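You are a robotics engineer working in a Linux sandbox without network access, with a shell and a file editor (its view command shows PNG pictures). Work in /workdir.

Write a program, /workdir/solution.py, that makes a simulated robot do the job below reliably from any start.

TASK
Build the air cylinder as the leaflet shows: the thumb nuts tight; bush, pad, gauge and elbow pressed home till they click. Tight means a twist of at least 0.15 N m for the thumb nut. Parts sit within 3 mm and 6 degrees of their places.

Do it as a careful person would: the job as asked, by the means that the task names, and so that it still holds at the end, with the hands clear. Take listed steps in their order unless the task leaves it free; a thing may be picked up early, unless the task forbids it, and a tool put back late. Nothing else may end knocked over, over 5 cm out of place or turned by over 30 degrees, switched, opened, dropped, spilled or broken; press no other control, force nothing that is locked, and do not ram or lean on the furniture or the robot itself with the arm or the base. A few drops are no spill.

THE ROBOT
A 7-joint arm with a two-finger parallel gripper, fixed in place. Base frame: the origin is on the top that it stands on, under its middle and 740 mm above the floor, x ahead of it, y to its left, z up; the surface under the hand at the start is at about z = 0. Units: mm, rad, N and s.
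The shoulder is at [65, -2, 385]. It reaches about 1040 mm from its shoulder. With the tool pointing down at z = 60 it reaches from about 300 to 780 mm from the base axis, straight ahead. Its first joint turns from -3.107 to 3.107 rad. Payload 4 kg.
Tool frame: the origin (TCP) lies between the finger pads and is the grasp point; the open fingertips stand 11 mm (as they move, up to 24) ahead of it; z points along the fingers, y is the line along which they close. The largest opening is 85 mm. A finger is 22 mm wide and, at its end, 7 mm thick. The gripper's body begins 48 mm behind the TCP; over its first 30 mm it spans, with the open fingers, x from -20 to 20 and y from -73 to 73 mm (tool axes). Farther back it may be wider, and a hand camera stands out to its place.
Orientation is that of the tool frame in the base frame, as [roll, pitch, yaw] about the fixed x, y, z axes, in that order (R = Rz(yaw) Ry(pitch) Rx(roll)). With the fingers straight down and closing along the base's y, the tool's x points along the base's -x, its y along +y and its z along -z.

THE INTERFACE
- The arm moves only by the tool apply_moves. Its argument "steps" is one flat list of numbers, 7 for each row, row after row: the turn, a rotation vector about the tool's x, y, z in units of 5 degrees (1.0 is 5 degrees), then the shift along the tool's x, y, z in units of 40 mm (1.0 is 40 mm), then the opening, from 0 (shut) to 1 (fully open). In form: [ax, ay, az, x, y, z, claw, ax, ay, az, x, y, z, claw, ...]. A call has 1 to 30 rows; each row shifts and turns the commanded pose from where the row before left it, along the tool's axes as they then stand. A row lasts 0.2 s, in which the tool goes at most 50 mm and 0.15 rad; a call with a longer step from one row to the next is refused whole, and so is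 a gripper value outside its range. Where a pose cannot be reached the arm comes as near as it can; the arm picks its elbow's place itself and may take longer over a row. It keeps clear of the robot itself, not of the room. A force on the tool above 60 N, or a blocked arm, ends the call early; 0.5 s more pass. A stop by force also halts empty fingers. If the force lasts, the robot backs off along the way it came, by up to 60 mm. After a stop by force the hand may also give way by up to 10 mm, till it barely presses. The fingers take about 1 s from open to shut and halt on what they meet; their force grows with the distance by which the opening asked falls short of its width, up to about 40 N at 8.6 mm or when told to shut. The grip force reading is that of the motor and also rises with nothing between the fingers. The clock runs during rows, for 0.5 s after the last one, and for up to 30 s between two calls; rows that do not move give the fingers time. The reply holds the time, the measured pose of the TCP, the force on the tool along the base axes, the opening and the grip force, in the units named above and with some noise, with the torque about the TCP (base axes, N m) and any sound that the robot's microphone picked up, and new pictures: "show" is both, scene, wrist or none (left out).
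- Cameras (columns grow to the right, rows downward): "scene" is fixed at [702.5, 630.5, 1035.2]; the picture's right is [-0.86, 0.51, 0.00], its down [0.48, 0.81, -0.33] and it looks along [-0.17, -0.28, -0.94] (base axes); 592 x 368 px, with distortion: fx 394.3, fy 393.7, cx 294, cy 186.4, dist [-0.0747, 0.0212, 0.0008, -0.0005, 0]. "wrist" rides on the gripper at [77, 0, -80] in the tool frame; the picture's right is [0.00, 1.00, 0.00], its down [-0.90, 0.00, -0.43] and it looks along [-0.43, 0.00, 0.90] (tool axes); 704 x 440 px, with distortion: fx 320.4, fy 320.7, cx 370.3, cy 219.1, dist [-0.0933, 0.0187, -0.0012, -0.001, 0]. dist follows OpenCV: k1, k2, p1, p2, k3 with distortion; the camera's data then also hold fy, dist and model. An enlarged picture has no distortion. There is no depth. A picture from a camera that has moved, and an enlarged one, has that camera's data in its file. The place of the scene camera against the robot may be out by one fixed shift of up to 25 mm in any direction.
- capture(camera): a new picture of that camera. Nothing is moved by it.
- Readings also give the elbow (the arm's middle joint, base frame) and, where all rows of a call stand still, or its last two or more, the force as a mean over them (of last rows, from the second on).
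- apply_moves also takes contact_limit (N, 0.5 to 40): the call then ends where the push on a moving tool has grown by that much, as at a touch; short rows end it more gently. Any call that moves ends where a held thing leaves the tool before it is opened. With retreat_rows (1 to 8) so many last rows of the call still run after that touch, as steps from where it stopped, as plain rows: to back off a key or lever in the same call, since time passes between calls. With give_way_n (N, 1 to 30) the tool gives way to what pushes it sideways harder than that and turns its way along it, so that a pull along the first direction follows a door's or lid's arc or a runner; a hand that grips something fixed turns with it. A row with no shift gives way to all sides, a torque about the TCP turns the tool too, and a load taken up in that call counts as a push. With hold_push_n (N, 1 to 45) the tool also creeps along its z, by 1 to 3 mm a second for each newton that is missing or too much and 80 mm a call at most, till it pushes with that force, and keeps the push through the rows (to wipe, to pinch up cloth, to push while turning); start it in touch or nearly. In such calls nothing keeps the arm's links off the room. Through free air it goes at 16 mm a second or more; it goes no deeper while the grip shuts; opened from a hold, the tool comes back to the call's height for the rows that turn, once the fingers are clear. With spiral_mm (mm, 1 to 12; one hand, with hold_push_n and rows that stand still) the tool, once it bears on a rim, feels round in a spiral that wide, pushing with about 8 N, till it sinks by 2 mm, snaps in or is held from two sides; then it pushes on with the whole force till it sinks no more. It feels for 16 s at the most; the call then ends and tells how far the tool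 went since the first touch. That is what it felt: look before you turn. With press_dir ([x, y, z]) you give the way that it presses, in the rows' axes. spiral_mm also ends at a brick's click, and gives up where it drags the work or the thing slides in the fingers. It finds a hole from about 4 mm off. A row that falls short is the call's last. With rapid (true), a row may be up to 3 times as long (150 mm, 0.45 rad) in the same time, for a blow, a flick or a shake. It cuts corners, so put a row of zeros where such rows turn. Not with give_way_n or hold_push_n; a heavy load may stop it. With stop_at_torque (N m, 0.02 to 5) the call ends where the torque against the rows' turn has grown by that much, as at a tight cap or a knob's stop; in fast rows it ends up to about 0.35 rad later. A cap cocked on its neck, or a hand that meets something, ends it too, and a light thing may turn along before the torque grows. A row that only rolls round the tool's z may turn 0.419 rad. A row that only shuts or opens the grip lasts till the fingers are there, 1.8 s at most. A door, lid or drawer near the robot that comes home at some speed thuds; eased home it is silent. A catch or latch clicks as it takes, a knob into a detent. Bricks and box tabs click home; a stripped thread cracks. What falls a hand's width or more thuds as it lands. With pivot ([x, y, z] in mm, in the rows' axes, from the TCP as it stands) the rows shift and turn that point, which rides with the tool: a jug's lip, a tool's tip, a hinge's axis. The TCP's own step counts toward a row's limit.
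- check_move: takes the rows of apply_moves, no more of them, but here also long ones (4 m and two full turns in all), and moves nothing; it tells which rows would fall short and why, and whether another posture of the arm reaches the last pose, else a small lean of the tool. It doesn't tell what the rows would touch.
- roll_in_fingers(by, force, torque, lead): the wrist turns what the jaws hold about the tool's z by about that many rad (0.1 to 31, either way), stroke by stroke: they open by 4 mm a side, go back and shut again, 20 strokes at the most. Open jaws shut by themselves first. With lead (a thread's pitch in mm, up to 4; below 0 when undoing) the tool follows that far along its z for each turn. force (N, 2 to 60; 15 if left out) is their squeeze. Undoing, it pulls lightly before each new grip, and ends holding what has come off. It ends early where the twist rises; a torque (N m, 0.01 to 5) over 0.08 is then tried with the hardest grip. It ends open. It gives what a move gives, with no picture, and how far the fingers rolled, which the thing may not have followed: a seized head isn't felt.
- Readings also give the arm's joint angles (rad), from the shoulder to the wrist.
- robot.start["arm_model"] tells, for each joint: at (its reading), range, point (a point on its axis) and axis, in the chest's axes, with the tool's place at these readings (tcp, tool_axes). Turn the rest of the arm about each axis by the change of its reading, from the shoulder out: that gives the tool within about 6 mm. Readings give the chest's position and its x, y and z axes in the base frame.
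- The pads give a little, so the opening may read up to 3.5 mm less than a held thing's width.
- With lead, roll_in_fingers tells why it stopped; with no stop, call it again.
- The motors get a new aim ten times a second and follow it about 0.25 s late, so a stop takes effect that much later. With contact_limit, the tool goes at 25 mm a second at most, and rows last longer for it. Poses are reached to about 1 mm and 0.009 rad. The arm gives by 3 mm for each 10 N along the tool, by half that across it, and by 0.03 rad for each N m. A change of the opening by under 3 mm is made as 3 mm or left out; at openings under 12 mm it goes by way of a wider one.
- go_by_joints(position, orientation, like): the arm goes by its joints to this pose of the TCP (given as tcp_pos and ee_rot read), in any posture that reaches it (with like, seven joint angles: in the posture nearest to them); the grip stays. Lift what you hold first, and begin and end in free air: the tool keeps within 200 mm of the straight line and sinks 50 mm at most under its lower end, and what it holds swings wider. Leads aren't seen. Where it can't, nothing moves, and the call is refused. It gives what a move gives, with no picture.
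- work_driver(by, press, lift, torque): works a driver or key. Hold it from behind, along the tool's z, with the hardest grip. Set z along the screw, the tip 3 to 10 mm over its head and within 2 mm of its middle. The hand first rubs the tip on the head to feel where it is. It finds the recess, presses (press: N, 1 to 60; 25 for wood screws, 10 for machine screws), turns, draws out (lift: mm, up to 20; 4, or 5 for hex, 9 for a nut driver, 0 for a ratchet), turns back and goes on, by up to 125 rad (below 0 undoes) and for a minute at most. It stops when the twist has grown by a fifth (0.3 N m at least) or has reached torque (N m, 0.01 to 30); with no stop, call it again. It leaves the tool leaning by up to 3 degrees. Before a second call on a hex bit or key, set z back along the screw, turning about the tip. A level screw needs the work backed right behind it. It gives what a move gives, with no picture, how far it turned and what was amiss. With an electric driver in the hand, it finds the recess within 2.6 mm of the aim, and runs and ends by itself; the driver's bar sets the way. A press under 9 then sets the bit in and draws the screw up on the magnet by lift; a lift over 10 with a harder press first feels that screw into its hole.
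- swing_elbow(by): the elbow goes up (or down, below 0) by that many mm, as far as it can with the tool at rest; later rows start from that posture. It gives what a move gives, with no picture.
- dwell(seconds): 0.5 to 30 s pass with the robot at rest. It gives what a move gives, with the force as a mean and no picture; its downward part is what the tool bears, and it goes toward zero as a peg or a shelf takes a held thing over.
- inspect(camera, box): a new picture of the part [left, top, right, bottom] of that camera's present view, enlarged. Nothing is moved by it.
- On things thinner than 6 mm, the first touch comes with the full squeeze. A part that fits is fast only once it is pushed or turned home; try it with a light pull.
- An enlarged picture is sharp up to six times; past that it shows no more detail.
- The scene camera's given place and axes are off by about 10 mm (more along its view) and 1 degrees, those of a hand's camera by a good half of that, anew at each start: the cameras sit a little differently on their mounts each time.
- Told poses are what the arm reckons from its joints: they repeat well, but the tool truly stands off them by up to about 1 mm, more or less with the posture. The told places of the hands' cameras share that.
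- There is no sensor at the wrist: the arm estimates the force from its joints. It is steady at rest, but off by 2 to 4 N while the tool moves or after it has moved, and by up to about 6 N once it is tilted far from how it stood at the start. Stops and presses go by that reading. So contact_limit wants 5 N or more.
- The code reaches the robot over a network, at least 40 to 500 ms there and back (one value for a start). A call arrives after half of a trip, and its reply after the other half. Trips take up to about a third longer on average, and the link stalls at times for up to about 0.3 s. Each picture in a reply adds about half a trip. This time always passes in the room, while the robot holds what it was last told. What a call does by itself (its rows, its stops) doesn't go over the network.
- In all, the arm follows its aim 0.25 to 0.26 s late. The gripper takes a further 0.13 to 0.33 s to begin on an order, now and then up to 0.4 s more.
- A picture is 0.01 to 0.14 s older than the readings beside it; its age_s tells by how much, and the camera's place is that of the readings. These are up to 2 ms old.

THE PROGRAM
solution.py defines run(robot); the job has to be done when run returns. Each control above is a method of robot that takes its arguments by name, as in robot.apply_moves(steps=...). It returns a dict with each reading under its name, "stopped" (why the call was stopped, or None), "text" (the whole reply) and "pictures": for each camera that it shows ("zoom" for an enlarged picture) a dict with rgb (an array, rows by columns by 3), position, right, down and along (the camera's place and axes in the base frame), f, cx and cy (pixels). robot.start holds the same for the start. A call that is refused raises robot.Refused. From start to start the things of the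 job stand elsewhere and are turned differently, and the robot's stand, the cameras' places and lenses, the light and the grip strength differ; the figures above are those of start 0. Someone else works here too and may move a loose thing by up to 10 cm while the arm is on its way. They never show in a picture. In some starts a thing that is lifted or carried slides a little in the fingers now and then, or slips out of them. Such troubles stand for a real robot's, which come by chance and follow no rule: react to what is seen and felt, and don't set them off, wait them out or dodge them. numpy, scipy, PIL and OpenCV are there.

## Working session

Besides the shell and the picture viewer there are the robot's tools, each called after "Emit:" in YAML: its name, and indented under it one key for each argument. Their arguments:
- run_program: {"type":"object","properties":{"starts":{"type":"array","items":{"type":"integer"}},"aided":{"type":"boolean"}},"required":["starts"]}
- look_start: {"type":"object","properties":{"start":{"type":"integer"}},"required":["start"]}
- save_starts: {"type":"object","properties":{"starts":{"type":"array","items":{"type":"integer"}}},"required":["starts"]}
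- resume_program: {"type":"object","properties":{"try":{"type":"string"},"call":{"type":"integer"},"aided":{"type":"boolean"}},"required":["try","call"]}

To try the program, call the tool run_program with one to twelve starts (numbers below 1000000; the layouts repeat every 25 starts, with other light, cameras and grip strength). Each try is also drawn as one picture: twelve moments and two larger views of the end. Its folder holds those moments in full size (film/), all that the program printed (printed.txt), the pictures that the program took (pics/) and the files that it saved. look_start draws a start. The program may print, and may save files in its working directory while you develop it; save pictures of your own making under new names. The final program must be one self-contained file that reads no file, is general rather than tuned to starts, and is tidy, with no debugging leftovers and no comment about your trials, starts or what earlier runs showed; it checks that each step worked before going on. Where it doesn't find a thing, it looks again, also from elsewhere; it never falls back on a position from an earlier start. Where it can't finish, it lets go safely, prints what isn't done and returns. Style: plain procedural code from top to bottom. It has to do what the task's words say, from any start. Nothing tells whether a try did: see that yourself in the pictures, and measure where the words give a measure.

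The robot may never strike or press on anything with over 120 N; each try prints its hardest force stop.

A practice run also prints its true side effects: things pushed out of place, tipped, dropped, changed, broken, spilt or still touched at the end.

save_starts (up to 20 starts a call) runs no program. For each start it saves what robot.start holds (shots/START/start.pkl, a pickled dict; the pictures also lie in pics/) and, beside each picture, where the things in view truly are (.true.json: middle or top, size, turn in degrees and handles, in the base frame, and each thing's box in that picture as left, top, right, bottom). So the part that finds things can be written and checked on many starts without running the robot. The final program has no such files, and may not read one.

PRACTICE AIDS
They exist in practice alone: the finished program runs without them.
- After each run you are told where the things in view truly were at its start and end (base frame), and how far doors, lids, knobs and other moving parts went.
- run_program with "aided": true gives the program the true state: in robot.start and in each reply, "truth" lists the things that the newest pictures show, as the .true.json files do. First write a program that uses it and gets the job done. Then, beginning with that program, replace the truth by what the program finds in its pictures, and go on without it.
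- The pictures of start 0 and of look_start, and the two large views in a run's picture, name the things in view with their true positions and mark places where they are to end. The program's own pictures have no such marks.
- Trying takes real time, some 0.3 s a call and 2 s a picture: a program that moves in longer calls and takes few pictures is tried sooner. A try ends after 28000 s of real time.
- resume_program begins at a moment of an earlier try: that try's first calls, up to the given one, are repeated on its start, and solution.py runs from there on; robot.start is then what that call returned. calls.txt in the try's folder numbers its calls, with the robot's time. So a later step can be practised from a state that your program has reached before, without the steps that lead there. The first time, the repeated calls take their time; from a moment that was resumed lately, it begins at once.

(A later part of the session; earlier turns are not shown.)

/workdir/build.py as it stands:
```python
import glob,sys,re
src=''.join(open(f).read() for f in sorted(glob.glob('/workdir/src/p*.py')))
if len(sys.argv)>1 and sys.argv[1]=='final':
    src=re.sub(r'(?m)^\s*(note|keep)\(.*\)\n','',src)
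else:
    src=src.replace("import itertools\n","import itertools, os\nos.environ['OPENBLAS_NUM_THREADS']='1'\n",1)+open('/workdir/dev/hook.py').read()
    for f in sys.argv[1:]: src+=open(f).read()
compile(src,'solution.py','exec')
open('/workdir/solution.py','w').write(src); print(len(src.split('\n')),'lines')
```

Emit:
run_program:
  starts: [370,371,372,373,375,376,377,378,379,380,381,382]

```text
start 370: the program ran to its end; ended at 2049 s after 984 calls; force stops 0; side effects: none; picture: runs/047_start370/film.png
truly, at the start (base frame, mm): clear barrel middle [243.0, 279.0, 44.0], turned 52.0 degrees; piston middle [414.0, 430.0, 66.0], turned -118.0 degrees; stop tube middle [385.0, 101.0, 19.0], turned -96.0 degrees; bumper ring middle [605.0, 374.0, 5.0], turned 122.0 degrees; return spring middle [201.0, 388.0, 22.0], turned -123.0 degrees; front cap middle [749.0, 288.0, 27.0], turned 64.0 degrees; thumb nut middle [610.0, 163.0, 11.0], turned -17.0 degrees; thumb nut middle [557.0, 161.0, 11.0], turned -77.0 degrees; thumb nut middle [499.0, 165.0, 11.0], turned -133.0 degrees; thumb nut middle [807.0, 459.0, 11.0], turned -16.0 degrees; guide bush middle [222.0, 458.0, 13.0], turned -101.0 degrees; rod pad middle [508.0, 415.0, 10.0], turned -44.0 degrees; small gauge middle [616.0, 439.0, 17.0], turned 83.0 degrees; port elbow middle [659.0, 111.0, 9.0], turned 60.0 degrees; solenoid coil middle [91.0, 379.0, 22.0], turned 0.0 degrees; solenoid coil middle [91.0, 317.0, 22.0], turned 0.0 degrees
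truly, at the end (base frame, mm): clear barrel middle [521.0, 277.0, 65.0], turned -9.0 degrees; piston middle [521.0, 276.0, 102.0], turned 2.0 degrees; front cap middle [521.0, 276.0, 111.0], turned 90.0 degrees; thumb nut middle [551.0, 246.0, 126.0], turned -79.0 degrees; thumb nut middle [551.0, 308.0, 126.0], turned -94.0 degrees; thumb nut middle [489.0, 246.0, 126.0], turned -89.0 degrees; thumb nut middle [489.0, 308.0, 126.0], turned -104.0 degrees; guide bush middle [521.0, 277.0, 125.0], turned -176.0 degrees; rod pad middle [521.0, 276.0, 168.0], turned -28.0 degrees; small gauge middle [444.0, 277.0, 37.0], turned -52.0 degrees; port elbow middle [596.0, 271.0, 39.0], turned 1.0 degrees; nut board middle [742.0, 287.0, 11.0], turned 0.0 degrees; air cylinder leaflet middle [551.0, 590.0, 133.0], turned 1.0 degrees; piston board middle [317.0, 203.0, 14.0], turned 19.0 degrees
The air cylinder is built.

start 371: the program ran to its end; ended at 1373 s after 520 calls; force stops 0; side effects: none; picture: runs/047_start371/film.png
truly, at the start (base frame, mm): clear barrel middle [316.0, -204.0, 35.0], turned 104.0 degrees; piston middle [591.0, 3.0, 17.0], turned 150.0 degrees; stop tube middle [581.0, -234.0, 18.0], turned -36.0 degrees; bumper ring middle [352.0, -57.0, 14.0], turned 40.0 degrees; return spring middle [615.0, -17.0, 22.0], turned 81.0 degrees; front cap middle [442.0, -260.0, 17.0], turned -3.0 degrees; thumb nut middle [684.0, -87.0, 11.0], turned 76.0 degrees; thumb nut middle [667.0, -38.0, 11.0], turned 17.0 degrees; thumb nut middle [577.0, -412.0, 11.0], turned -1.0 degrees; thumb nut middle [941.0, -178.0, 11.0], turned -98.0 degrees; guide bush middle [373.0, 145.0, 13.0], turned 37.0 degrees; rod pad middle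 [760.0, -333.0, 19.0], turned -40.0 degrees; small gauge middle [718.0, -174.0, 17.0], turned 36.0 degrees; port elbow middle [625.0, -454.0, 18.0], turned 99.0 degrees; solenoid coil middle [332.0, 204.0, 22.0], turned -45.0 degrees; solenoid coil middle [281.0, 255.0, 22.0], turned -45.0 degrees
truly, at the end (base frame, mm): piston middle [563.0, -173.0, 102.0], turned 92.0 degrees; front cap middle [564.0, -172.0, 111.0], turned 44.0 degrees; thumb nut middle [520.0, -172.0, 127.0], turned -84.0 degrees; thumb nut middle [564.0, -216.0, 127.0], turned 46.0 degrees; thumb nut middle [941.0, -178.0, 11.0], turned -98.0 degrees; rod pad middle [760.0, -333.0, 19.0], turned -40.0 degrees; port elbow middle [625.0, -454.0, 18.0], turned 99.0 degrees; nut board middle [728.0, -322.0, 11.0], turned -45.0 degrees; air cylinder leaflet middle [789.0, 31.0, 133.0], turned -45.0 degrees
Stopped: no nut was found within reach.
Not done: nut, bush, pad, gauge, elbow, tightening the thumb nuts.

start 372: the program ran to its end; ended at 2203 s after 874 calls; force stops 0; side effects: none; picture: runs/047_start372/film.png
truly, at the start (base frame, mm): clear barrel middle [665.0, 152.0, 40.0], turned -109.0 degrees; piston middle [794.0, 73.0, 66.0], turned -111.0 degrees; stop tube middle [847.0, 210.0, 19.0], turned 166.0 degrees; bumper ring middle [580.0, 462.0, 5.0], turned 22.0 degrees; return spring middle [464.0, 145.0, 22.0], turned 169.0 degrees; front cap middle [369.0, 223.0, 26.0], turned 179.0 degrees; thumb nut middle [446.0, 472.0, 11.0], turned -142.0 degrees; thumb nut middle [516.0, 392.0, 11.0], turned -131.0 degrees; thumb nut middle [279.0, 94.0, 11.0], turned 178.0 degrees; thumb nut middle [441.0, 318.0, 19.0], turned -89.0 degrees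; guide bush middle [577.0, 391.0, 13.0], turned -138.0 degrees; rod pad middle [286.0, 400.0, 19.0], turned -89.0 degrees; small gauge middle [165.0, 286.0, 17.0], turned -166.0 degrees; port elbow middle [165.0, 189.0, 19.0], turned 147.0 degrees; air cylinder leaflet middle [528.0, -26.0, 133.0], turned 176.0 degrees
truly, at the end (base frame, mm): front cap middle [530.0, 273.0, 111.0], turned 180.0 degrees; thumb nut middle [499.0, 304.0, 126.0], turned 147.0 degrees; thumb nut middle [499.0, 242.0, 126.0], turned -178.0 degrees; thumb nut middle [561.0, 242.0, 126.0], turned 77.0 degrees; thumb nut middle [561.0, 304.0, 126.0], turned 154.0 degrees; guide bush middle [530.0, 273.0, 126.0], turned -165.0 degrees; rod pad middle [530.0, 273.0, 168.0], turned -120.0 degrees; small gauge middle [606.0, 273.0, 37.0], turned -148.0 degrees; port elbow middle [454.0, 278.0, 39.0], turned 179.0 degrees; nut board middle [317.0, 278.0, 11.0], turned 179.0 degrees; air cylinder leaflet middle [528.0, -26.0, 133.0], turned 176.0 degrees; piston board middle [770.0, 276.0, 14.0], turned 178.0 degrees
Trying again: the bush slipped out of the fingers.
The air cylinder is built.

start 373: the program ran to its end; ended at 1800 s after 884 calls; force stops 0; side effects: none; picture: runs/047_start373/film.png
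truly, at the start (base frame, mm): clear barrel middle [347.0, 98.0, 35.0], turned 125.0 degrees; piston middle [368.0, 410.0, 66.0], turned -37.0 degrees; stop tube middle [378.0, 305.0, 18.0], turned -43.0 degrees; bumper ring middle [449.0, 378.0, 5.0], turned 12.0 degrees; return spring middle [555.0, 358.0, 22.0], turned 79.0 degrees; front cap middle [716.0, 226.0, 27.0], turned -124.0 degrees; thumb nut middle [542.0, 424.0, 11.0], turned -30.0 degrees; thumb nut middle [436.0, 124.0, 11.0], turned -81.0 degrees; thumb nut middle [619.0, 457.0, 11.0], turned -65.0 degrees; thumb nut middle [529.0, 168.0, 11.0], turned -27.0 degrees; guide bush middle [558.0, 236.0, 21.0], turned 10.0 degrees; rod pad middle [783.0, 50.0, 10.0], turned -32.0 degrees; small gauge middle [810.0, 324.0, 17.0], turned 67.0 degrees; port elbow middle [807.0, 219.0, 9.0], turned -114.0 degrees; solenoid coil middle [41.0, 379.0, 22.0], turned 0.0 degrees; piston board middle [248.0, 287.0, 14.0], turned 0.0 degrees
truly, at the end (base frame, mm): clear barrel middle [471.0, 277.0, 65.0], turned 110.0 degrees; piston middle [471.0, 276.0, 102.0], turned -26.0 degrees; front cap middle [471.0, 276.0, 111.0], turned -90.0 degrees; thumb nut middle [501.0, 246.0, 126.0], turned -121.0 degrees; thumb nut middle [501.0, 308.0, 126.0], turned -95.0 degrees; thumb nut middle [439.0, 308.0, 126.0], turned 68.0 degrees; thumb nut middle [439.0, 246.0, 126.0], turned -93.0 degrees; guide bush middle [471.0, 276.0, 125.0], turned 69.0 degrees; rod pad middle [471.0, 276.0, 168.0], turned -3.0 degrees; small gauge middle [394.0, 277.0, 37.0], turned 38.0 degrees; port elbow middle [546.0, 271.0, 39.0], turned 0.0 degrees; nut board middle [692.0, 287.0, 11.0], turned 0.0 degrees; air cylinder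 leaflet middle [478.0, 588.0, 133.0], turned -1.0 degrees; piston board middle [248.0, 287.0, 14.0], turned 0.0 degrees
The air cylinder is built.

start 375: the program ran to its end; ended at 1912 s after 909 calls; force stops 0; side effects: none; picture: runs/047_start375/film.png
truly, at the start (base frame, mm): clear barrel middle [521.0, 133.0, 35.0], turned -90.0 degrees; piston middle [798.0, 55.0, 66.0], turned -43.0 degrees; stop tube middle [876.0, 296.0, 10.0], turned 59.0 degrees; bumper ring middle [557.0, 364.0, 5.0], turned 72.0 degrees; return spring middle [696.0, 105.0, 31.0], turned -17.0 degrees; front cap middle [450.0, 405.0, 17.0], turned -122.0 degrees; thumb nut middle [532.0, 498.0, 11.0], turned -58.0 degrees; thumb nut middle [584.0, 414.0, 11.0], turned 93.0 degrees; thumb nut middle [382.0, 203.0, 20.0], turned -153.0 degrees; thumb nut middle [447.0, 147.0, 11.0], turned -96.0 degrees; guide bush middle [454.0, 207.0, 13.0], turned 7.0 degrees; rod pad middle [272.0, 97.0, 10.0], turned 77.0 degrees; small gauge middle [243.0, 315.0, 26.0], turned -80.0 degrees; port elbow middle [367.0, 111.0, 9.0], turned -49.0 degrees; air cylinder leaflet middle [524.0, -42.0, 133.0], turned -180.0 degrees; nut board middle [308.0, 263.0, 11.0], turned 180.0 degrees
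truly, at the end (base frame, mm): front cap middle [530.0, 274.0, 111.0], turned -180.0 degrees; thumb nut middle [561.0, 242.0, 126.0], turned -137.0 degrees; thumb nut middle [561.0, 304.0, 126.0], turned 50.0 degrees; thumb nut middle [499.0, 304.0, 126.0], turned -169.0 degrees; thumb nut middle [499.0, 242.0, 126.0], turned -160.0 degrees; guide bush middle [531.0, 274.0, 125.0], turned 76.0 degrees; rod pad middle [530.0, 274.0, 168.0], turned 64.0 degrees; small gauge middle [606.0, 273.0, 37.0], turned -155.0 degrees; port elbow middle [454.0, 278.0, 39.0], turned -180.0 degrees; nut board middle [308.0, 263.0, 11.0], turned 180.0 degrees; air cylinder leaflet middle [524.0, -42.0, 133.0], turned -180.0 degrees; piston board middle [733.0, 222.0, 14.0], turned 172.0 degrees
The air cylinder is built.

start 376: the program ran to its end; ended at 1858 s after 905 calls; force stops 0; side effects: none; picture: runs/047_start376/film.png
truly, at the start (base frame, mm): clear barrel middle [399.0, 201.0, 39.0], turned 48.0 degrees; piston middle [353.0, 388.0, 66.0], turned 167.0 degrees; stop tube middle [0.0, 441.0, 10.0], turned 167.0 degrees; bumper ring middle [291.0, 392.0, 5.0], turned 119.0 degrees; return spring middle [222.0, 97.0, 22.0], turned -86.0 degrees; front cap middle [742.0, 283.0, 17.0], turned 76.0 degrees; thumb nut middle [644.0, 83.0, 11.0], turned -16.0 degrees; thumb nut middle [410.0, 386.0, 11.0], turned 82.0 degrees; thumb nut middle [362.0, 56.0, 11.0], turned 21.0 degrees; thumb nut middle [626.0, 484.0, 11.0], turned -156.0 degrees; guide bush middle [280.0, 183.0, 13.0], turned 14.0 degrees; rod pad middle [543.0, 137.0, 10.0], turned 178.0 degrees; small gauge middle [565.0, 275.0, 26.0], turned 89.0 degrees; port elbow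 middle [491.0, 105.0, 19.0], turned -27.0 degrees; nut board middle [584.0, 304.0, 11.0], turned -3.0 degrees
truly, at the end (base frame, mm): clear barrel middle [371.0, 277.0, 65.0], turned 77.0 degrees; piston middle [371.0, 278.0, 102.0], turned 152.0 degrees; front cap middle [371.0, 277.0, 111.0], turned 0.0 degrees; thumb nut middle [339.0, 308.0, 126.0], turned 29.0 degrees; thumb nut middle [401.0, 308.0, 126.0], turned 132.0 degrees; thumb nut middle [339.0, 246.0, 126.0], turned 111.0 degrees; thumb nut middle [401.0, 246.0, 126.0], turned 72.0 degrees; guide bush middle [371.0, 277.0, 125.0], turned -75.0 degrees; rod pad middle [371.0, 278.0, 168.0], turned -150.0 degrees; small gauge middle [294.0, 277.0, 37.0], turned -135.0 degrees; port elbow middle [446.0, 271.0, 39.0], turned 0.0 degrees; nut board middle [584.0, 304.0, 11.0], turned -3.0 degrees; air cylinder leaflet middle [373.0, 594.0, 133.0], turned 0.0 degrees; piston board middle [148.0, 287.0, 14.0], turned 0.0 degrees
The air cylinder is built.

start 377: the program ran to its end; ended at 1770 s after 883 calls; force stops 0; side effects: none; picture: runs/047_start377/film.png
truly, at the start (base frame, mm): clear barrel middle [503.0, 32.0, 35.0], turned -96.0 degrees; piston middle [635.0, 248.0, 66.0], turned -49.0 degrees; stop tube middle [536.0, 270.0, 10.0], turned 8.0 degrees; bumper ring middle [464.0, 100.0, 5.0], turned -31.0 degrees; return spring middle [859.0, 243.0, 31.0], turned 125.0 degrees; front cap middle [210.0, -8.0, 18.0], turned -5.0 degrees; thumb nut middle [475.0, 209.0, 19.0], turned -41.0 degrees; thumb nut middle [372.0, 153.0, 20.0], turned -51.0 degrees; thumb nut middle [575.0, 318.0, 11.0], turned 101.0 degrees; thumb nut middle [604.0, 73.0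, 11.0], turned -9.0 degrees; guide bush middle [867.0, 57.0, 13.0], turned 131.0 degrees; rod pad middle [235.0, 356.0, 10.0], turned -79.0 degrees; small gauge middle [465.0, 286.0, 17.0], turned 143.0 degrees; port elbow middle [308.0, 300.0, 9.0], turned 45.0 degrees; nut board middle [295.0, 132.0, 11.0], turned -162.0 degrees
truly, at the end (base frame, mm): front cap middle [529.0, 173.0, 111.0], turned 0.0 degrees; thumb nut middle [561.0, 204.0, 126.0], turned 131.0 degrees; thumb nut middle [561.0, 142.0, 126.0], turned -114.0 degrees; thumb nut middle [499.0, 204.0, 126.0], turned 42.0 degrees; thumb nut middle [499.0, 142.0, 126.0], turned -40.0 degrees; guide bush middle [529.0, 173.0, 125.0], turned 177.0 degrees; rod pad middle [530.0, 174.0, 168.0], turned -127.0 degrees; small gauge middle [606.0, 173.0, 37.0], turned 98.0 degrees; port elbow middle [454.0, 178.0, 39.0], turned 180.0 degrees; nut board middle [295.0, 132.0, 11.0], turned -162.0 degrees; air cylinder leaflet middle [547.0, -131.0, 133.0], turned 179.0 degrees; piston board middle [778.0, 244.0, 14.0], turned -177.0 degrees
Trying again: the spring slipped out of the fingers.
The air cylinder is built.

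start 378: the program ran to its end; ended at 1959 s after 914 calls; force stops 0; side effects: none; picture: runs/047_start378/film.png
truly, at the start (base frame, mm): clear barrel middle [322.0, -164.0, 44.0], turned 158.0 degrees; piston middle [503.0, 21.0, 66.0], turned -49.0 degrees; stop tube middle [686.0, -106.0, 10.0], turned -84.0 degrees; bumper ring middle [462.0, 193.0, 5.0], turned 177.0 degrees; return spring middle [672.0, -173.0, 22.0], turned 20.0 degrees; front cap middle [631.0, -364.0, 28.0], turned -37.0 degrees; thumb nut middle [473.0, -182.0, 11.0], turned -59.0 degrees; thumb nut middle [445.0, -289.0, 11.0], turned 126.0 degrees; thumb nut middle [585.0, -435.0, 11.0], turned -103.0 degrees; thumb nut middle [688.0, -296.0, 20.0], turned -164.0 degrees; guide bush middle [465.0, 5.0, 13.0], turned 84.0 degrees; rod pad middle [591.0, -513.0, 10.0], turned 68.0 degrees; small gauge middle [857.0, -358.0, 17.0], turned 142.0 degrees; port elbow middle [841.0, -226.0, 19.0], turned 131.0 degrees; air cylinder leaflet middle [753.0, 81.0, 133.0], turned -46.0 degrees; piston board middle [327.0, -75.0, 14.0], turned -59.0 degrees
truly, at the end (base frame, mm): clear barrel middle [564.0, -172.0, 65.0], turned 144.0 degrees; piston middle [565.0, -171.0, 102.0], turned -64.0 degrees; front cap middle [564.0, -171.0, 111.0], turned -45.0 degrees; thumb nut middle [520.0, -172.0, 126.0], turned -157.0 degrees; thumb nut middle [607.0, -172.0, 126.0], turned 118.0 degrees; thumb nut middle [564.0, -128.0, 126.0], turned -126.0 degrees; thumb nut middle [564.0, -216.0, 126.0], turned 153.0 degrees; guide bush middle [565.0, -171.0, 125.0], turned -120.0 degrees; rod pad middle [565.0, -171.0, 168.0], turned 98.0 degrees; small gauge middle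 [510.0, -118.0, 37.0], turned 82.0 degrees; port elbow middle [613.0, -229.0, 39.0], turned -46.0 degrees; nut board middle [727.0, -321.0, 11.0], turned -45.0 degrees; air cylinder leaflet middle [753.0, 81.0, 133.0], turned -46.0 degrees; piston board middle [327.0, -75.0, 14.0], turned -59.0 degrees
The air cylinder is built.

start 379: the program ran to its end; ended at 2067 s after 965 calls; force stops 0; side effects: none; picture: runs/047_start379/film.png
truly, at the start (base frame, mm): clear barrel middle [407.0, 53.0, 35.0], turned -34.0 degrees; piston middle [256.0, 206.0, 75.0], turned 138.0 degrees; stop tube middle [218.0, 455.0, 10.0], turned -1.0 degrees; bumper ring middle [150.0, 448.0, 5.0], turned -165.0 degrees; return spring middle [439.0, 432.0, 22.0], turned -142.0 degrees; front cap middle [601.0, 12.0, 17.0], turned 80.0 degrees; thumb nut middle [481.0, 192.0, 11.0], turned 140.0 degrees; thumb nut middle [677.0, 280.0, 20.0], turned 70.0 degrees; thumb nut middle [517.0, 385.0, 11.0], turned -130.0 degrees; thumb nut middle [557.0, 106.0, 11.0], turned 106.0 degrees; guide bush middle [351.0, 322.0, 21.0], turned -37.0 degrees; rod pad middle [572.0, 433.0, 10.0], turned -156.0 degrees; small gauge middle [744.0, 343.0, 17.0], turned -63.0 degrees; port elbow middle [704.0, 213.0, 18.0], turned 68.0 degrees; nut board middle [642.0, 287.0, 11.0], turned 0.0 degrees
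truly, at the end (base frame, mm): clear barrel middle [420.0, 277.0, 65.0], turned 37.0 degrees; piston middle [420.0, 278.0, 102.0], turned 139.0 degrees; front cap middle [420.0, 278.0, 111.0], turned 90.0 degrees; thumb nut middle [389.0, 246.0, 126.0], turned 159.0 degrees; thumb nut middle [389.0, 308.0, 126.0], turned 54.0 degrees; thumb nut middle [451.0, 308.0, 126.0], turned -157.0 degrees; thumb nut middle [451.0, 246.0, 126.0], turned 60.0 degrees; guide bush middle [420.0, 278.0, 125.0], turned -158.0 degrees; rod pad middle [420.0, 278.0, 168.0], turned -34.0 degrees; port elbow middle [496.0, 271.0, 39.0], turned 0.0 degrees; nut board middle [642.0, 287.0, 11.0], turned 0.0 degrees; air cylinder leaflet middle [409.0, 589.0, 133.0], turned -1.0 degrees; piston board middle [198.0, 287.0, 14.0], turned 0.0 degrees
The air cylinder is built.

start 380: the program ran to its end; ended at 2326 s after 1111 calls; force stops 0; side effects: none; picture: runs/047_start380/film.png
truly, at the start (base frame, mm): clear barrel middle [188.0, 376.0, 44.0], turned -22.0 degrees; piston middle [417.0, 135.0, 66.0], turned 33.0 degrees; stop tube middle [248.0, 417.0, 19.0], turned -7.0 degrees; bumper ring middle [450.0, 435.0, 5.0], turned -19.0 degrees; return spring middle [563.0, 131.0, 22.0], turned -15.0 degrees; front cap middle [668.0, 401.0, 26.0], turned 72.0 degrees; thumb nut middle [867.0, 190.0, 11.0], turned 51.0 degrees; thumb nut middle [466.0, 305.0, 19.0], turned 88.0 degrees; thumb nut middle [639.0, 297.0, 11.0], turned 87.0 degrees; thumb nut middle [822.0, 439.0, 11.0], turned -172.0 degrees; guide bush middle [177.0, 301.0, 13.0], turned 14.0 degrees; rod pad middle [692.0, 262.0, 19.0], turned 102.0 degrees; small gauge middle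 [548.0, 163.0, 17.0], turned 113.0 degrees; port elbow middle [510.0, 437.0, 19.0], turned 89.0 degrees; piston board middle [283.0, 324.0, 14.0], turned 8.0 degrees; solenoid coil middle [91.0, 379.0, 22.0], turned 0.0 degrees
truly, at the end (base frame, mm): clear barrel middle [520.0, 277.0, 65.0], turned -97.0 degrees; piston middle [520.0, 277.0, 102.0], turned 26.0 degrees; front cap middle [520.0, 277.0, 111.0], turned 90.0 degrees; thumb nut middle [489.0, 308.0, 126.0], turned -12.0 degrees; thumb nut middle [551.0, 308.0, 126.0], turned -76.0 degrees; thumb nut middle [489.0, 246.0, 126.0], turned -159.0 degrees; thumb nut middle [551.0, 246.0, 126.0], turned 160.0 degrees; guide bush middle [520.0, 277.0, 125.0], turned -150.0 degrees; rod pad middle [520.0, 277.0, 168.0], turned 117.0 degrees; small gauge middle [444.0, 277.0, 37.0], turned 15.0 degrees; port elbow middle [596.0, 271.0, 39.0], turned -2.0 degrees; nut board middle [742.0, 287.0, 11.0], turned 0.0 degrees; air cylinder leaflet middle [492.0, 578.0, 133.0], turned -2.0 degrees; piston board middle [283.0, 324.0, 14.0], turned 8.0 degrees
Trying again: the piston slipped out of the fingers.
Trying again: the ring slipped out of the fingers.
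The air cylinder is built.

start 381: the program ran to its end; ended at 1873 s after 939 calls; force stops 0; side effects: none; picture: runs/047_start381/film.png
truly, at the start (base frame, mm): clear barrel middle [586.0, 298.0, 35.0], turned 171.0 degrees; piston middle [633.0, 301.0, 59.0], turned 65.0 degrees; stop tube middle [564.0, 106.0, 10.0], turned 143.0 degrees; bumper ring middle [754.0, 35.0, 5.0], turned 134.0 degrees; return spring middle [598.0, 45.0, 22.0], turned 1.0 degrees; front cap middle [423.0, 248.0, 20.0], turned 85.0 degrees; thumb nut middle [466.0, 131.0, 19.0], turned -46.0 degrees; thumb nut middle [586.0, 233.0, 11.0], turned -95.0 degrees; thumb nut middle [314.0, -14.0, 11.0], turned 168.0 degrees; thumb nut middle [418.0, 109.0, 11.0], turned 130.0 degrees; guide bush middle [515.0, 15.0, 13.0], turned -63.0 degrees; rod pad middle [208.0, -47.0, 10.0], turned 40.0 degrees; small gauge middle [304.0, 302.0, 17.0], turned -141.0 degrees; port elbow middle [207.0, 304.0, 19.0], turned 42.0 degrees; air cylinder leaflet middle [567.0, -134.0, 133.0], turned -180.0 degrees
truly, at the end (base frame, mm): front cap middle [531.0, 173.0, 111.0], turned 90.0 degrees; thumb nut middle [561.0, 204.0, 126.0], turned -102.0 degrees; thumb nut middle [499.0, 142.0, 126.0], turned -112.0 degrees; thumb nut middle [561.0, 142.0, 126.0], turned 139.0 degrees; thumb nut middle [499.0, 204.0, 126.0], turned -9.0 degrees; guide bush middle [531.0, 173.0, 125.0], turned 173.0 degrees; rod pad middle [531.0, 173.0, 168.0], turned 52.0 degrees; small gauge middle [606.0, 173.0, 37.0], turned 144.0 degrees; port elbow middle [454.0, 178.0, 39.0], turned -180.0 degrees; nut board middle [308.0, 163.0, 11.0], turned -180.0 degrees; air cylinder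 leaflet middle [567.0, -134.0, 133.0], turned -180.0 degrees; piston board middle [797.0, 209.0, 14.0], turned -174.0 degrees
The air cylinder is built.

start 382: the program ran to its end; ended at 2008 s after 964 calls; force stops 0; side effects: none; picture: runs/047_start382/film.png
truly, at the start (base frame, mm): clear barrel middle [294.0, -180.0, 35.0], turned 52.0 degrees; piston middle [294.0, 290.0, 14.0], turned 26.0 degrees; stop tube middle [559.0, -38.0, 10.0], turned -143.0 degrees; bumper ring middle [357.0, -126.0, 5.0], turned 92.0 degrees; return spring middle [494.0, -230.0, 22.0], turned -143.0 degrees; front cap middle [376.0, -283.0, 17.0], turned 136.0 degrees; thumb nut middle [862.0, -174.0, 11.0], turned 15.0 degrees; thumb nut middle [421.0, -202.0, 11.0], turned -172.0 degrees; thumb nut middle [556.0, 55.0, 11.0], turned -12.0 degrees; thumb nut middle [628.0, -52.0, 11.0], turned -161.0 degrees; guide bush middle [482.0, 138.0, 13.0], turned -25.0 degrees; rod pad middle [765.0, -305.0, 10.0], turned -96.0 degrees; small gauge middle [698.0, -187.0, 26.0], turned -120.0 degrees; port elbow middle [545.0, -343.0, 9.0], turned 20.0 degrees; piston board middle [313.0, 69.0, 14.0], turned -57.0 degrees; air cylinder leaflet middle [718.0, 107.0, 133.0], turned -46.0 degrees
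truly, at the end (base frame, mm): clear barrel middle [492.0, -101.0, 65.0], turned 53.0 degrees; piston middle [492.0, -101.0, 102.0], turned -5.0 degrees; front cap middle [492.0, -101.0, 111.0], turned 135.0 degrees; thumb nut middle [493.0, -57.0, 126.0], turned 145.0 degrees; thumb nut middle [449.0, -101.0, 126.0], turned 160.0 degrees; thumb nut middle [493.0, -145.0, 126.0], turned 45.0 degrees; thumb nut middle [537.0, -101.0, 126.0], turned 153.0 degrees; guide bush middle [492.0, -101.0, 125.0], turned 34.0 degrees; rod pad middle [492.0, -101.0, 168.0], turned -67.0 degrees; small gauge middle [439.0, -47.0, 37.0], turned 60.0 degrees; port elbow middle [543.0, -159.0, 39.0], turned -47.0 degrees; nut board middle [657.0, -251.0, 11.0], turned -45.0 degrees; air cylinder leaflet middle [718.0, 107.0, 133.0], turned -46.0 degrees; piston board middle [313.0, 69.0, 14.0], turned -57.0 degrees
The air cylinder is built.
```

```bash
cd /workdir; cp solution.py dev/final_047.py; rm -rf /tmp/src_047; cp -r src /tmp/src_047; ls runs | grep -E "start(21|221|246|271|296|321|346|371)$"; ls runs/047_start371 | head; tail -150 runs/047_start371/calls.txt | cut -c1-150 | awk 'NR%1==0' | head -75
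```

```text
030_start21
035_start21
036_start221
040_start296
042_start321
045_start346
047_start371
calls.txt
film
film.png
pics
printed.txt
solution.py
371 939.0 s apply_moves
372 940.3 s apply_moves
373 941.4 s apply_moves
374 945.7 s apply_moves
375 946.0 s inspect
376 949.9 s apply_moves
377 950.2 s inspect
378 953.2 s apply_moves
379 953.6 s inspect
380 955.6 s swing_elbow
381 961.0 s apply_moves
382 961.4 s inspect
383 968.5 s apply_moves
384 968.8 s inspect
385 970.4 s apply_moves
386 972.5 s apply_moves
387 974.4 s apply_moves
388 975.8 s apply_moves
389 977.5 s apply_moves
390 981.6 s apply_moves
391 982.8 s apply_moves
392 983.2 s inspect
393 985.1 s apply_moves
394 986.3 s apply_moves
395 987.6 s apply_moves
396 989.4 s apply_moves
397 990.9 s apply_moves
398 992.2 s apply_moves
399 993.2 s apply_moves
400 995.0 s apply_moves
401 996.5 s apply_moves
402 998.1 s apply_moves
403 1000.5 s apply_moves
404 1005.9 s apply_moves
405 1014.7 s apply_moves
406 1023.5 s apply_moves
407 1032.8 s apply_moves
408 1041.6 s apply_moves
409 1050.4 s apply_moves
410 1059.3 s apply_moves
411 1067.1 s apply_moves
412 1076.0 s apply_moves
413 1085.1 s apply_moves
414 1093.7 s apply_moves
415 1095.8 s apply_moves
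416 1097.0 s apply_moves
417 1098.1 s apply_moves
418 1101.8 s apply_moves
419 1102.1 s inspect
420 1106.0 s apply_moves
421 1106.3 s inspect
422 1113.8 s apply_moves
423 1115.1 s apply_moves
424 1115.5 s inspect
425 1120.4 s apply_moves
426 1120.8 s inspect
427 1131.6 s apply_moves
428 1131.9 s inspect
429 1134.4 s apply_moves
430 1134.8 s inspect
431 1138.3 s apply_moves
432 1138.7 s inspect
433 1143.5 s apply_moves
434 1143.8 s inspect
435 1147.9 s apply_moves
436 1148.3 s inspect
437 1152.3 s apply_moves
438 1152.7 s inspect
439 1155.7 s apply_moves
440 1156.1 s inspect
441 1158.8 s apply_moves
442 1159.1 s inspect
443 1162.7 s apply_moves
444 1163.1 s inspect
445 1165.8 s apply_moves
```

View /workdir/runs/047_start371/film.png

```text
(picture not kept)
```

```bash
cd /workdir; cat src/p5_plan.py
```

```text
# ---------------------------------------------------------------- planning how to hold a part

LIES = [(0, 0), (0, PI), (PI, 0), (PI, PI)]


def grips(kind):
    """Ways to hold a part: the tool's poses in the part's frame, the widths held, and costs."""
    if ('grips', kind) not in S:
        found, body = [], cloud(kind)
        body = body[body[:, 1] > -19.3] if kind == 'elbow' else body
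        for (width, low, high, base), slant in itertools.product(GRIPS[kind], np.radians(np.arange(-180, 180, 15))):
            tip, axis = fingertip(width), np.outer(np.arange(low + 0.25, high, 0.5), Z)
            boxes = hand_boxes(width + 2)[:11]
            for x, z in itertools.product(np.arange(-9, 10, 3), np.arange(high + 5, low - 6, -1 - (high - low) // 13)):
                T = frame((x, 0, z), Y * slant) @ DOWN @ frame(-tip * Z)
                p = apply(inv(T), axis)
                on = (abs(p[:, 0]) < 10.5) & (p[:, 2] < tip - 0.5) & (p[:, 2] > tip - 30)
                if on.sum() >= 9 and gap(base @ T, boxes, body) > 0.6:
                    cost = 15 / min(on.sum(), 40) + abs(p[on, 0].mean()) / 15 + axis[on, 2].mean() / 150
                    found += [(base @ T @ spin(Z, a), width, cost + (width < 15 and kind == 'elbow'))
                              for a in ((0, PI) if kind == 'elbow' else (0,))]
        S['grips', kind] = [np.array(column) for column in zip(*found)]
    return S['grips', kind]


def twins(kind, T):
    """The poses in which a part looks as it does at T, starting from one whose y is level if a grip would leave it so."""
    count = dict(cap=4, elbow=1).get(kind, 24)
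    if kind == 'elbow' and abs(T[2, 0]) > 0.97:
        T = T @ spin(Z, np.arctan(T[2, 1] / T[2, 0]))
    if count == 24:
        level = np.cross(Z, T[:3, 2]) if abs(T[2, 2]) < 0.995 else S['fixture'][:3, 1]
        T = T @ spin(Z, heading(level @ T[:3, :3]) - PI / 2)
    return [T @ spin(Z, a) for a in np.arange(count) * 2 * PI / count]


def lowest(kind, T):
    return apply(T, cloud(kind))[:, 2].min()


def site(thing, poses, floor, rises, backs=(), margins=(4,), costs=0.0):
    """A place where a part is to be taken or left.

    The part may have any of the poses. The fingertips stay over the floor, and open by one of the margins. The hand
    needs room higher up by each of the rises, and farther back along its fingers by each of the backs."""
    points = obstacles(poses[0][:3, 3], thing)
    return dict(kind=thing['kind'], poses=np.array(poses), floor=floor, rises=rises, backs=backs, margins=margins, costs=costs,
                points=points[np.linalg.norm(points - poses[0][:3, 3], axis=1) < 480], straight=False)


def site_of(thing):
    kind, T = thing['kind'], thing['pose']
    return site(thing, twins(kind, T), max(0, lowest(kind, T) - 0.5), (0, 12, 25), (15, 35, 60), (7, 3))


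def seat_site(thing, seat, yaws=(0,)):
    kind = thing['kind']
    arrives, _, let_go, ends = HEIGHTS[kind]
    poses = [T for yaw in yaws for T in twins(kind, frame((let_go - ends) * Z) @ seat @ spin(Z, yaw))]
    floor = dict(nut=126.5, tube=100.5, ring=100.5, spring=100.5).get(kind, 0)
    costs = np.minimum(6 * np.abs(yaws), 1.5 + 0.3 * np.abs(yaws))
    place = site(thing, poses, floor, np.linspace(0, arrives - let_go + 30, 7), costs=costs)
    return dict(place, straight=kind == 'piston')


def bench(thing):
    """A bare place on the table with room to lean the hand either way across it, and that way's heading."""
    bare, points = S['bare'][::7], obstacles(S['fixture'][:3, 3], thing)
    room = cKDTree(points[:, :2]).query(bare[:, :2])[0].clip(0, 110)
    own = apply(inv(S['fixture']), bare)
    appeal = room - abs(np.linalg.norm(bare, axis=1) - 540) / 5 - np.linalg.norm(own, axis=1) / 12 - own[:, 1].clip(0) / 3
    bare = bare[np.argsort(-appeal - S['dice'].uniform(0, 15, len(appeal)))]
    for spot, skew in itertools.product(bare[:400:4], (0, 0.4, -0.4)):
        yaw = heading(spot - SHOULDER) + PI / 2 + skew
        tools = [frame(spot + 40 * Z, Z * a) @ spin(Y, -1) @ DOWN for a in (yaw, yaw + PI)]
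        if postures(tools)[0].max() < 0.5 and min(gap(T, hand_boxes(50), points) for T in tools) > 25:
            return spot, yaw
    return bare[0], heading(bare[0]) + PI / 2


def bench_site(thing, tilt, spot, yaw, lies=LIES):
    """The site for putting a part down at a tilt; one that is laid on its side may be let go just over the table."""
    kind, poses, costs = thing['kind'], [], []
    for (turn, roll), drop in itertools.product(lies, (0, 2, 4) if tilt % 180 else (0,)):
        R = spin(Z, yaw + turn) @ spin(Y, np.radians(tilt)) @ spin(Z, roll)
        T = placed(R, spot - apply(R, middle(kind)) * (1, 1, 0) + (drop - lowest(kind, R)) * Z)
        poses += [T] if tilt % 180 or kind == 'elbow' else [T @ spin(Z, a + roll / 4) for a in (0, 0.4, 1.6, 2)]
        costs += [0.25 * drop] * (len(poses) - len(costs))
    return site(thing, poses, 0, (0, 25, 60), costs=np.array(costs))


def roll_cost(rolls):
    return 0.05 * rolls ** 2 + 3 * (abs(rolls) - 2.5).clip(0)


def rough_costs(place):
    """For every grip and every pose of the site: the tool's pose, and a cost from its lean, height and wrist roll."""
    holds, widths, _ = grips(place['kind'])
    tools = place['poses'] @ holds[:, None]
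    up = tools[..., 2, :3]
    over = (tools[..., 2, 3] - place['floor'] + up[..., 2] * fingertip(widths)[:, None] - abs(up[..., 0]) * 11
            - abs(up[..., 1]) * (widths[:, None] / 2 + 7 + place['margins'][-1]))
    lean = np.arccos((-up[..., 2]).clip(-1, 1))
    fine = (lean < 1.15) & (over > 1.4)
    if place['straight']:
        fine &= (abs(holds[:, :2, 2:]).max((1, 2)) < 1e-6)[:, None]
    costs = np.full(fine.shape, np.inf)
    strains, rolls = postures(tools[fine])
    strains = np.maximum(strains, postures(frame(place['rises'][-2] * Z) @ tools[fine])[0])
    if place['backs']:
        near, far = (postures(tools[fine] @ frame(-back * Z))[0] for back in place['backs'][1:])
        strains = np.maximum(strains, near) + np.isinf(far)
    costs[fine] = (place['costs'] + lean ** 2 + 0.7 / over.clip(1))[fine] + strains + roll_cost(rolls)
    failures = sum((np.linalg.norm(tools[..., :3, 3] - T[:3, 3], axis=-1) < 30)
                   & ((tools[..., :3, :3] * T[:3, :3]).sum((-1, -2)) > 2.88) for T in S['failed'])
    return tools, costs + np.where(failures > 2, np.inf, 5 * failures)


def crowding(place, tools, widths):
    """A quick cost for how near to other things the fingers and the camera come at many tool poses."""
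    balls = [(x, y, z, 3) for x in (-8, 0, 8) for y in (-6.5, 6.5) for z in (-3, -12)]
    balls += [(0, y, z, r) for y, z, r in ((16, -52, 12), (-16, -52, 12), (35, -100, 19), (-35, -100, 19))]
    balls = np.array(balls + [(80, 0, -117, 14), (-43, 0, -123, 12)], float)
    P = balls[:, :3] + widths[:, None, None] / 2 * np.outer(np.sign(balls[:, 1]), Y) + fingertip(widths)[:, None, None] * Z
    P = P @ tools[:, :3, :3].transpose(0, 2, 1) + tools[:, None, :3, 3]
    room = (cKDTree(place['points']).query(P, distance_upper_bound=32)[0] - balls[:, 3]).min(1)
    return np.where((room > 1) & ((P[:, 12:, 2] - balls[12:, 3]).min(1) > 1), 2.5 / room.clip(1, 10), np.inf)


def checked(place, tool, width):
    """The true cost of crowding for one tool pose, and the opening with which it is least."""
    way = [frame(rise * Z) @ tool for rise in place['rises']] + [tool @ frame(-back * Z) for back in place['backs']]
    options = []
    for margin in place['margins']:
        boxes, least = np.vstack([hand_boxes(width + 2 * margin), hand_boxes(width)[:2]]), 10
        for number, T in enumerate(way):
            room = min(gap(T, boxes, place['points']), clearance(T, boxes[2:-2], place['points'][:0]))
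            least = min(least, room + number if room > 1.2 else 0)
            if not least:
                break
        options.append((2.5 / least + 0.1 * (place['margins'][0] - margin) if least else np.inf, width + 2 * margin))
        if least > 6:
            break
    return min(options)


def best_move(start, end):
    """The cheapest grip that works at both sites, as the width held and the tool pose and opening at each; or None."""
    _, widths, own = grips(start['kind'])
    sites, openings = (start, end), {}
    tools, rough = zip(*map(rough_costs, sites))
    costs = [c.copy() for c in rough]
    for side in (1, 0):
        k = np.isfinite(costs[side]) & np.isfinite(costs[1 - side].min(1))[:, None]
        costs[side][k] += crowding(sites[side], tools[side][k], widths[k.nonzero()[0]])
    for _ in range(900):
        totals = own + costs[0].min(1) + costs[1].min(1)
        if np.isinf(totals.min()):
            return None
        g = totals.argmin()
        keys = [(side, g, costs[side][g].argmin()) for side in (0, 1)]
        if all(key in openings for key in keys):
            take, leave = [dict(tool=tools[side][g, i], pose=sites[side]['poses'][i], opening=openings[side, g, i])
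                           for side, g, i in keys]
            return dict(take=take, leave=leave, width=widths[g], cost=totals.min())
        side, g, i = next(key for key in keys if key not in openings)
        extra, openings[side, g, i] = checked(sites[side], tools[side][g, i], widths[g])
        costs[side][g, i] = rough[side][g, i] + extra - 0.1
        for side, g, i in openings:
            costs[side][g, i] -= 0.01
    return None


def askew(pose, seat):
    return heading((inv(seat) @ pose)[:3, 0])


def stands_in(thing, seat):
    """Whether a part stands in its seat, though perhaps not yet home or facing the right way."""
    kind, off = thing['kind'], inv(seat) @ thing['pose']
    highest = ENGAGED[kind] - HEIGHTS[kind][3] if kind in ENGAGED else 3
    return np.hypot(*off[:2, 3]) < 2.5 and -3 < off[2, 3] < highest and off[2, 2] > 0.99


def beside_outlet(hand, pose, side, points):
    """The pose in which the shut fingertips, turned as given, touch one side of the elbow's outlet; None without room."""
    if 'outlet' not in S:
        S['outlet'] = skin(SHAPES['elbow'][:4], 1.5)[0]
    boxes, T = hand_boxes(0), placed(hand, apply(pose, (0, -18, 23.5))) @ frame(-fingertip(0) * Z)
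    push = 1e-9 - side * pose[:3, 0] @ T[:3, :3]
    a, b = ((end - apply(inv(T) @ pose, S['outlet'])) / push for end in (boxes[1, 0], boxes[0, 1]))
    near, far = np.minimum(a, b).max(1), np.maximum(a, b)
    last = far[np.where(far.min(1) > near, far.min(1), -np.inf).argmax()]
    way = [frame(side * last.min() * pose[:3, 0] + rise * Z) @ T for rise in (0, 20, 40)]
    fine = abs(push[last.argmin()]) > 0.55 and postures(way)[0].max() < 1 and all(gap(T, boxes, points) > 2 for T in way)
    return way[0] if fine else None


def swivel_stroke(elbow, seat, yaw):
    """The longest way along which the fingertips can push the outlet of the elbow in its port from a yaw to the front."""
    side, points, longest = np.sign(yaw), obstacles(seat[:3, 3], elbow), []
    poses = [seat @ spin(Z, side * k * PI / 12) for k in range(int(abs(yaw) * 12 / PI + 1.7), -1, -1)]
    for lean, bearing, twist in itertools.product((0.15, 0.3, 0.43), (0, -0.6, 0.6, -PI / 2), np.arange(4) * PI / 2):
        hand = seat @ spin(Z, bearing) @ spin(Y, lean) @ spin(Z, twist) @ DOWN
        way = list(itertools.takewhile(lambda T: T is not None, (beside_outlet(hand, pose, side, points) for pose in poses)))
        if len(way) > max(2, len(longest)) and not any(np.allclose(T, way[0]) for T in S['failed']):
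            longest = way
        if len(longest) == len(poses):
            break
    return longest


def port_site(elbow, seat):
    """The elbow may go into its port facing any way from which it can then be brought to the front."""
    if 'yaws' not in S:
        S['yaws'] = [0, -PI / 12, PI / 12] + [yaw for side in (1, -1) for yaw in itertools.takewhile(
            lambda yaw: swivel_stroke(elbow, seat, yaw), side * np.arange(2, 13) * PI / 12)]
    if stands_in(elbow, seat):
        off = abs(askew(elbow['pose'], seat))
        return seat_site(elbow, seat, [0] + [yaw for yaw in np.arange(-12, 12) * PI / 12 if 0 < abs(yaw) < off - 0.15])
    return seat_site(elbow, seat, S['yaws'])


def handy_lies(elbow, port, spot):
    """The ways in which the elbow can lie at a spot so that one grip takes it from there into its port."""
    pose, lies = elbow['pose'], []
    for lie in LIES:
        elbow['pose'] = bench_site(elbow, 94, *spot, [lie])['poses'][0]
        lies += [lie] if best_move(site_of(elbow), port) else []
    elbow['pose'] = pose
    return lies


def plan_move(thing, seat):
    """The next move for a part: to its seat if one grip will do, else to where it is handier to take."""
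    kind, start, end = thing['kind'], site_of(thing), None
    if seat is not None:
        yaw = askew(thing['pose'], seat)
        way = kind == 'elbow' and stands_in(thing, seat) and abs(yaw) > 0.3 and swivel_stroke(thing, seat, yaw)
        if way:
            return dict(to='front', way=way, side=np.sign(yaw))
        end = port_site(thing, seat) if kind == 'elbow' else seat_site(thing, seat)
        move = best_move(start, end)
        if move:
            return dict(move, to='port' if kind == 'elbow' and abs(askew(move['leave']['pose'], seat)) > 0.01 else 'seat')
    spot, lies = bench(thing), LIES
    if kind == 'elbow' and end:
        offers = [(place, handy_lies(thing, end, place)) for place in (spot, bench(thing), bench(thing))]
        spot, lies = max(offers, key=lambda offer: len(offer[1]))
    tilts = dict(elbow=[180, 94], cap=[0], piston=[0, 98]).get(kind, [0, 90, 180])
    for tilt, ways in [(94, lies)] * bool(kind == 'elbow' and lies) + [(tilt, LIES) for tilt in tilts]:
        move = best_move(start, bench_site(thing, tilt, *spot, ways))
        if move:
            return dict(move, to='bench')
    poses = [spin(Z, yaw) @ placed(T, (0, 0, 0)) for yaw in np.arange(12) * PI / 6 for T in start['poses'][::6]]
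    move = best_move(start, site(thing, [placed(R, spot[0] - lowest(kind, R) * Z) for R in poses], 0, (0, 25, 60)))
    return move and dict(move, to='bench')


def fingertips_on(point, shift, points):
    """The most upright pose of the shut fingertips on a point from which they have room to make a shift; or None."""
    boxes, options = hand_boxes(0), [(-np.inf, None)]
    for lean, bearing, twist in itertools.product(np.arange(7) * 0.19, np.arange(24) * PI / 12, np.arange(4) * PI / 2):
        R = spin(Z, bearing) @ spin(Y, lean) @ spin(Z, twist) @ DOWN
        T = placed(R, point) @ frame(np.sign(R[2, :3].round(3)) * (11, 6.8, 0) - fingertip(0) * Z)
        way = [frame(step) @ T for step in (0 * Z, shift / 2, shift, 25 * Z)]
        if 1 - lean > max(worth for worth, _ in options) and postures(way)[0].max() < 0.5:
            room = min(gap(U, boxes, points) for U in way)
            if room > 0.4 and not any(np.allclose(T, U, atol=0.1) for U in S['failed']):
                options.append((min(room, 6) / 6 - lean, T))
    return max(options, key=lambda option: option[0])[1]


def plan_drag(thing):
    """How the fingertips, pressed on a part that no grip reaches, can draw it to a handier place."""
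    pose, body = thing['pose'], apply(thing['pose'], cloud(thing['kind']))
    centre, points, offers = body.mean(0), obstacles(body.mean(0), thing), []
    walls, bare = cKDTree(points[points[:, 2] > body[:, 2].min() + 3]), cKDTree(S['bare'])
    for way, length in itertools.product(circle(20), (45, 90)):
        rooms = [walls.query(body + step * way)[0].min() for step in (0, 5, *range(15, length + 1, 15))]
        end = centre + length * way
        if min(rooms) > min(2, rooms[0] - 0.5):
            tried = sum(angle_between(way, shift) < 0.6 for shift in thing.get('drawn', []))
            appeal = min(rooms[-1], 50) - max(0, np.linalg.norm(end) - 750) / 2 - bare.query(end)[0] / 2 - length / 5
            offers.append((appeal - 40 * tried, length * way))
    crest, moves = body[body[:, 2] > body[np.linalg.norm((body - centre)[:, :2], axis=1) < 14, 2].max() - 1], []
    for _, shift in sorted(offers, key=lambda offer: -offer[0])[:10]:
        near = crest[np.argsort(np.linalg.norm(crest - centre + 4 * unit(shift), axis=1))[:3]]
        tool = fingertips_on(near.mean(0), shift, points)
        if tool is not None:
            thing['pose'] = frame(shift) @ pose
            handy, thing['pose'] = plan_move(thing, None), pose
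            moves.insert(0 if handy else len(moves), dict(to='open', tool=tool, shift=shift))
            if handy:
                break
    return moves[0] if moves else None
```

```bash
cd /workdir; for r in 036_start221 040_start296 042_start321 045_start346; do echo == $r; grep -A8 -E "  at [0-9.]+ \[ ?9[34][0-9]\." runs/$r/log.txt | cut -c1-170 | head -14; done; python3 - <<'EOF'
import glob,json
print(sorted(glob.glob('/workdir/runs/047_start371/pics/*'))[-12:])
EOF
tail -32 runs/047_start371/calls.txt | tr '\n' ';'; python3 build.py
```

```text
== 036_start221
[561 1243s]   at 1.99 [ 939.7 -177.5    1.3] tilt 0.37 low 1.26 moved [-0.9 -0.7  2.1]
[561 1243s] plan open None None [] 68.59
[568 1260s] drag from [ 0.4 -0.9 -3.3] [-3.1 -2.1  5.9] [-13.9 -42.8   0. ]
[569 1263s] dragged [-12.7 -42.7  -3.3] [-1.5  0.8  5.8]
[574 1271s] locate nut 40.50 [1.88, 1.07, 0.21]
[574 1271s]   at 1.90 [ 926.1 -220.3    0.7] tilt 0.29 low 0.68 moved [-3.4 -8.7 -0.6]
[574 1271s] plan seat 5.44 22.20 [60, 60] 169.32
[576 1275s] pick nut agree 0.89 merit 0.90 shift [ 0.4 -0.3  0. ] open 36.20
[579 1280s] gripped 21.60 of 22.20 off [ 0.7 -0.7 -0.5] 26.70
== 040_start296
[513 1245s]   at 1.92 [ 940.2 -178.9    0. ] tilt 0.40 low -0.00 moved [-0.8 -0.2  0.1]
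[557 1349s] stock nut 1.80 [ 941.8 -178.3   10.7] 5.41
[557 1349s] stock gauge 1.68 [ 718.9 -174.1   17.4] 0.74
[557 1349s] stock pad 1.54 [ 761.2 -331.8   17.3] 14.39
[557 1349s] stock elbow 1.53 [ 630.9 -452.8   19. ] 160.01
[557 1349s] stock bush 1.45 [373.  145.6  12.9] 1.73
[561 1365s] locate nut 40.50 [1.95, 1.95, 1.09]
[561 1365s]   at 1.95 [ 940.9 -178.6    0. ] tilt 0.51 low -0.00 moved [-1.2 -0.6  0.4]
[600 1471s]     no route
[600 1471s]     no route
[600 1471s]     no route
[600 1471s]     no route
[600 1471s]     no route
[600 1471s]     no route
== 042_start321
[499 1154s]   at 1.96 [ 941.5 -178.4    0. ] tilt 0.48 low -0.00 moved [ 0.6 -0.  -0.3]
[542 1247s] stock nut 1.83 [ 941.1 -178.5   10.4] 1.67
[542 1247s] stock pad 1.74 [ 760.3 -333.2   18.9] 1.43
[542 1247s] stock gauge 1.70 [ 718.3 -174.1   17.2] 1.46
[542 1247s] stock elbow 1.60 [ 630.9 -453.5   19.1] 159.81
[542 1247s] stock bush 1.57 [373.1 144.7  12.5] 0.37
[546 1263s] locate nut 40.50 [1.97, 1.93, 1.31, 1.14]
[546 1263s]   at 1.99 [ 941.4 -178.5    0. ] tilt 0.45 low -0.00 moved [ 0.4 -0.   0.3]
[589 1370s] stock nut 1.82 [ 941.6 -178.2   10. ] 3.33
[589 1370s] stock pad 1.63 [ 760.7 -333.3   19.2] 0.74
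[589 1370s] stock bush 1.56 [373.4 144.7  12.1] 0.53
[589 1370s] stock gauge 1.56 [ 719.  -174.3   17.5] 0.44
[589 1370s] stock elbow 1.52 [ 631.1 -453.5   19.7] 159.28
[593 1383s] locate nut 40.50 [2.0, 1.99, 1.61, 1.49]
== 045_start346
[448 1192s]   at 1.96 [ 940.5 -178.3    0. ] tilt 0.29 low -0.00 moved [ 0.3 -0.   0.3]
[489 1296s] stock nut 1.82 [ 940.1 -178.2   10.7] 1.81
[489 1296s] stock pad 1.75 [ 759.5 -333.1   18.5] 0.70
[489 1296s] stock gauge 1.72 [ 718.  -174.1   16.7] 0.84
[489 1296s] stock elbow 1.65 [ 630.3 -453.2   19.1] 159.77
[489 1296s] stock bush 1.55 [371.9 145.   12.7] 1.01
[494 1316s] locate nut 40.50 [2.0, 1.97, 1.28, 1.27]
[494 1316s]   at 2.00 [ 940.2 -178.2    0. ] tilt 0.24 low -0.00 moved [ 0.1 -0.1  0.1]
[534 1420s]     no route
[534 1420s]     no route
[539 1437s] stock nut 1.87 [ 942.6 -177.5    9.8] 14.29
[539 1437s] stock gauge 1.66 [ 717.8 -173.8   17.3] 0.69
[539 1437s] stock pad 1.63 [ 759.7 -333.1   18.9] 0.50
[539 1437s] stock elbow 1.59 [ 630.1 -453.2   19.4] 159.73
['/workdir/runs/047_start371/pics/565_zoom.json', '/workdir/runs/047_start371/pics/565_zoom.png', '/workdir/runs/047_start371/pics/567_zoom.json', '/workdir/runs/047_start371/pics/567_zoom.png', '/workdir/runs/047_start371/pics/571_zoom.json', '/workdir/runs/047_start371/pics/571_zoom.png', '/workdir/runs/047_start371/pics/573_zoom.json', '/workdir/runs/047_start371/pics/573_zoom.png', '/workdir/runs/047_start371/pics/575_zoom.json', '/workdir/runs/047_start371/pics/575_zoom.png', '/workdir/runs/047_start371/pics/577_zoom.json', '/workdir/runs/047_start371/pics/577_zoom.png']
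489 1292.5 s inspect;490 1294.7 s apply_moves;491 1295.1 s inspect;492 1298.8 s apply_moves;493 1299.2 s inspect;494 1303.5 s apply_moves;495 1303.8 s inspect;496 1308.1 s apply_moves;497 1308.4 s inspect;498 1312.7 s apply_moves;499 1313.1 s inspect;500 1316.0 s apply_moves;501 1316.4 s inspect;502 1320.8 s apply_moves;503 1321.2 s inspect;504 1324.9 s apply_moves;505 1325.2 s inspect;506 1331.7 s apply_moves;507 1332.1 s inspect;508 1337.1 s apply_moves;509 1337.5 s inspect;510 1340.6 s apply_moves;511 1341.0 s inspect;512 1349.0 s apply_moves;513 1353.0 s apply_moves;514 1353.5 s inspect;515 1356.1 s apply_moves;516 1356.5 s inspect;517 1369.5 s apply_moves;518 1369.9 s inspect;519 1372.7 s apply_moves;520 1373.1 s inspect;2183 lines
```

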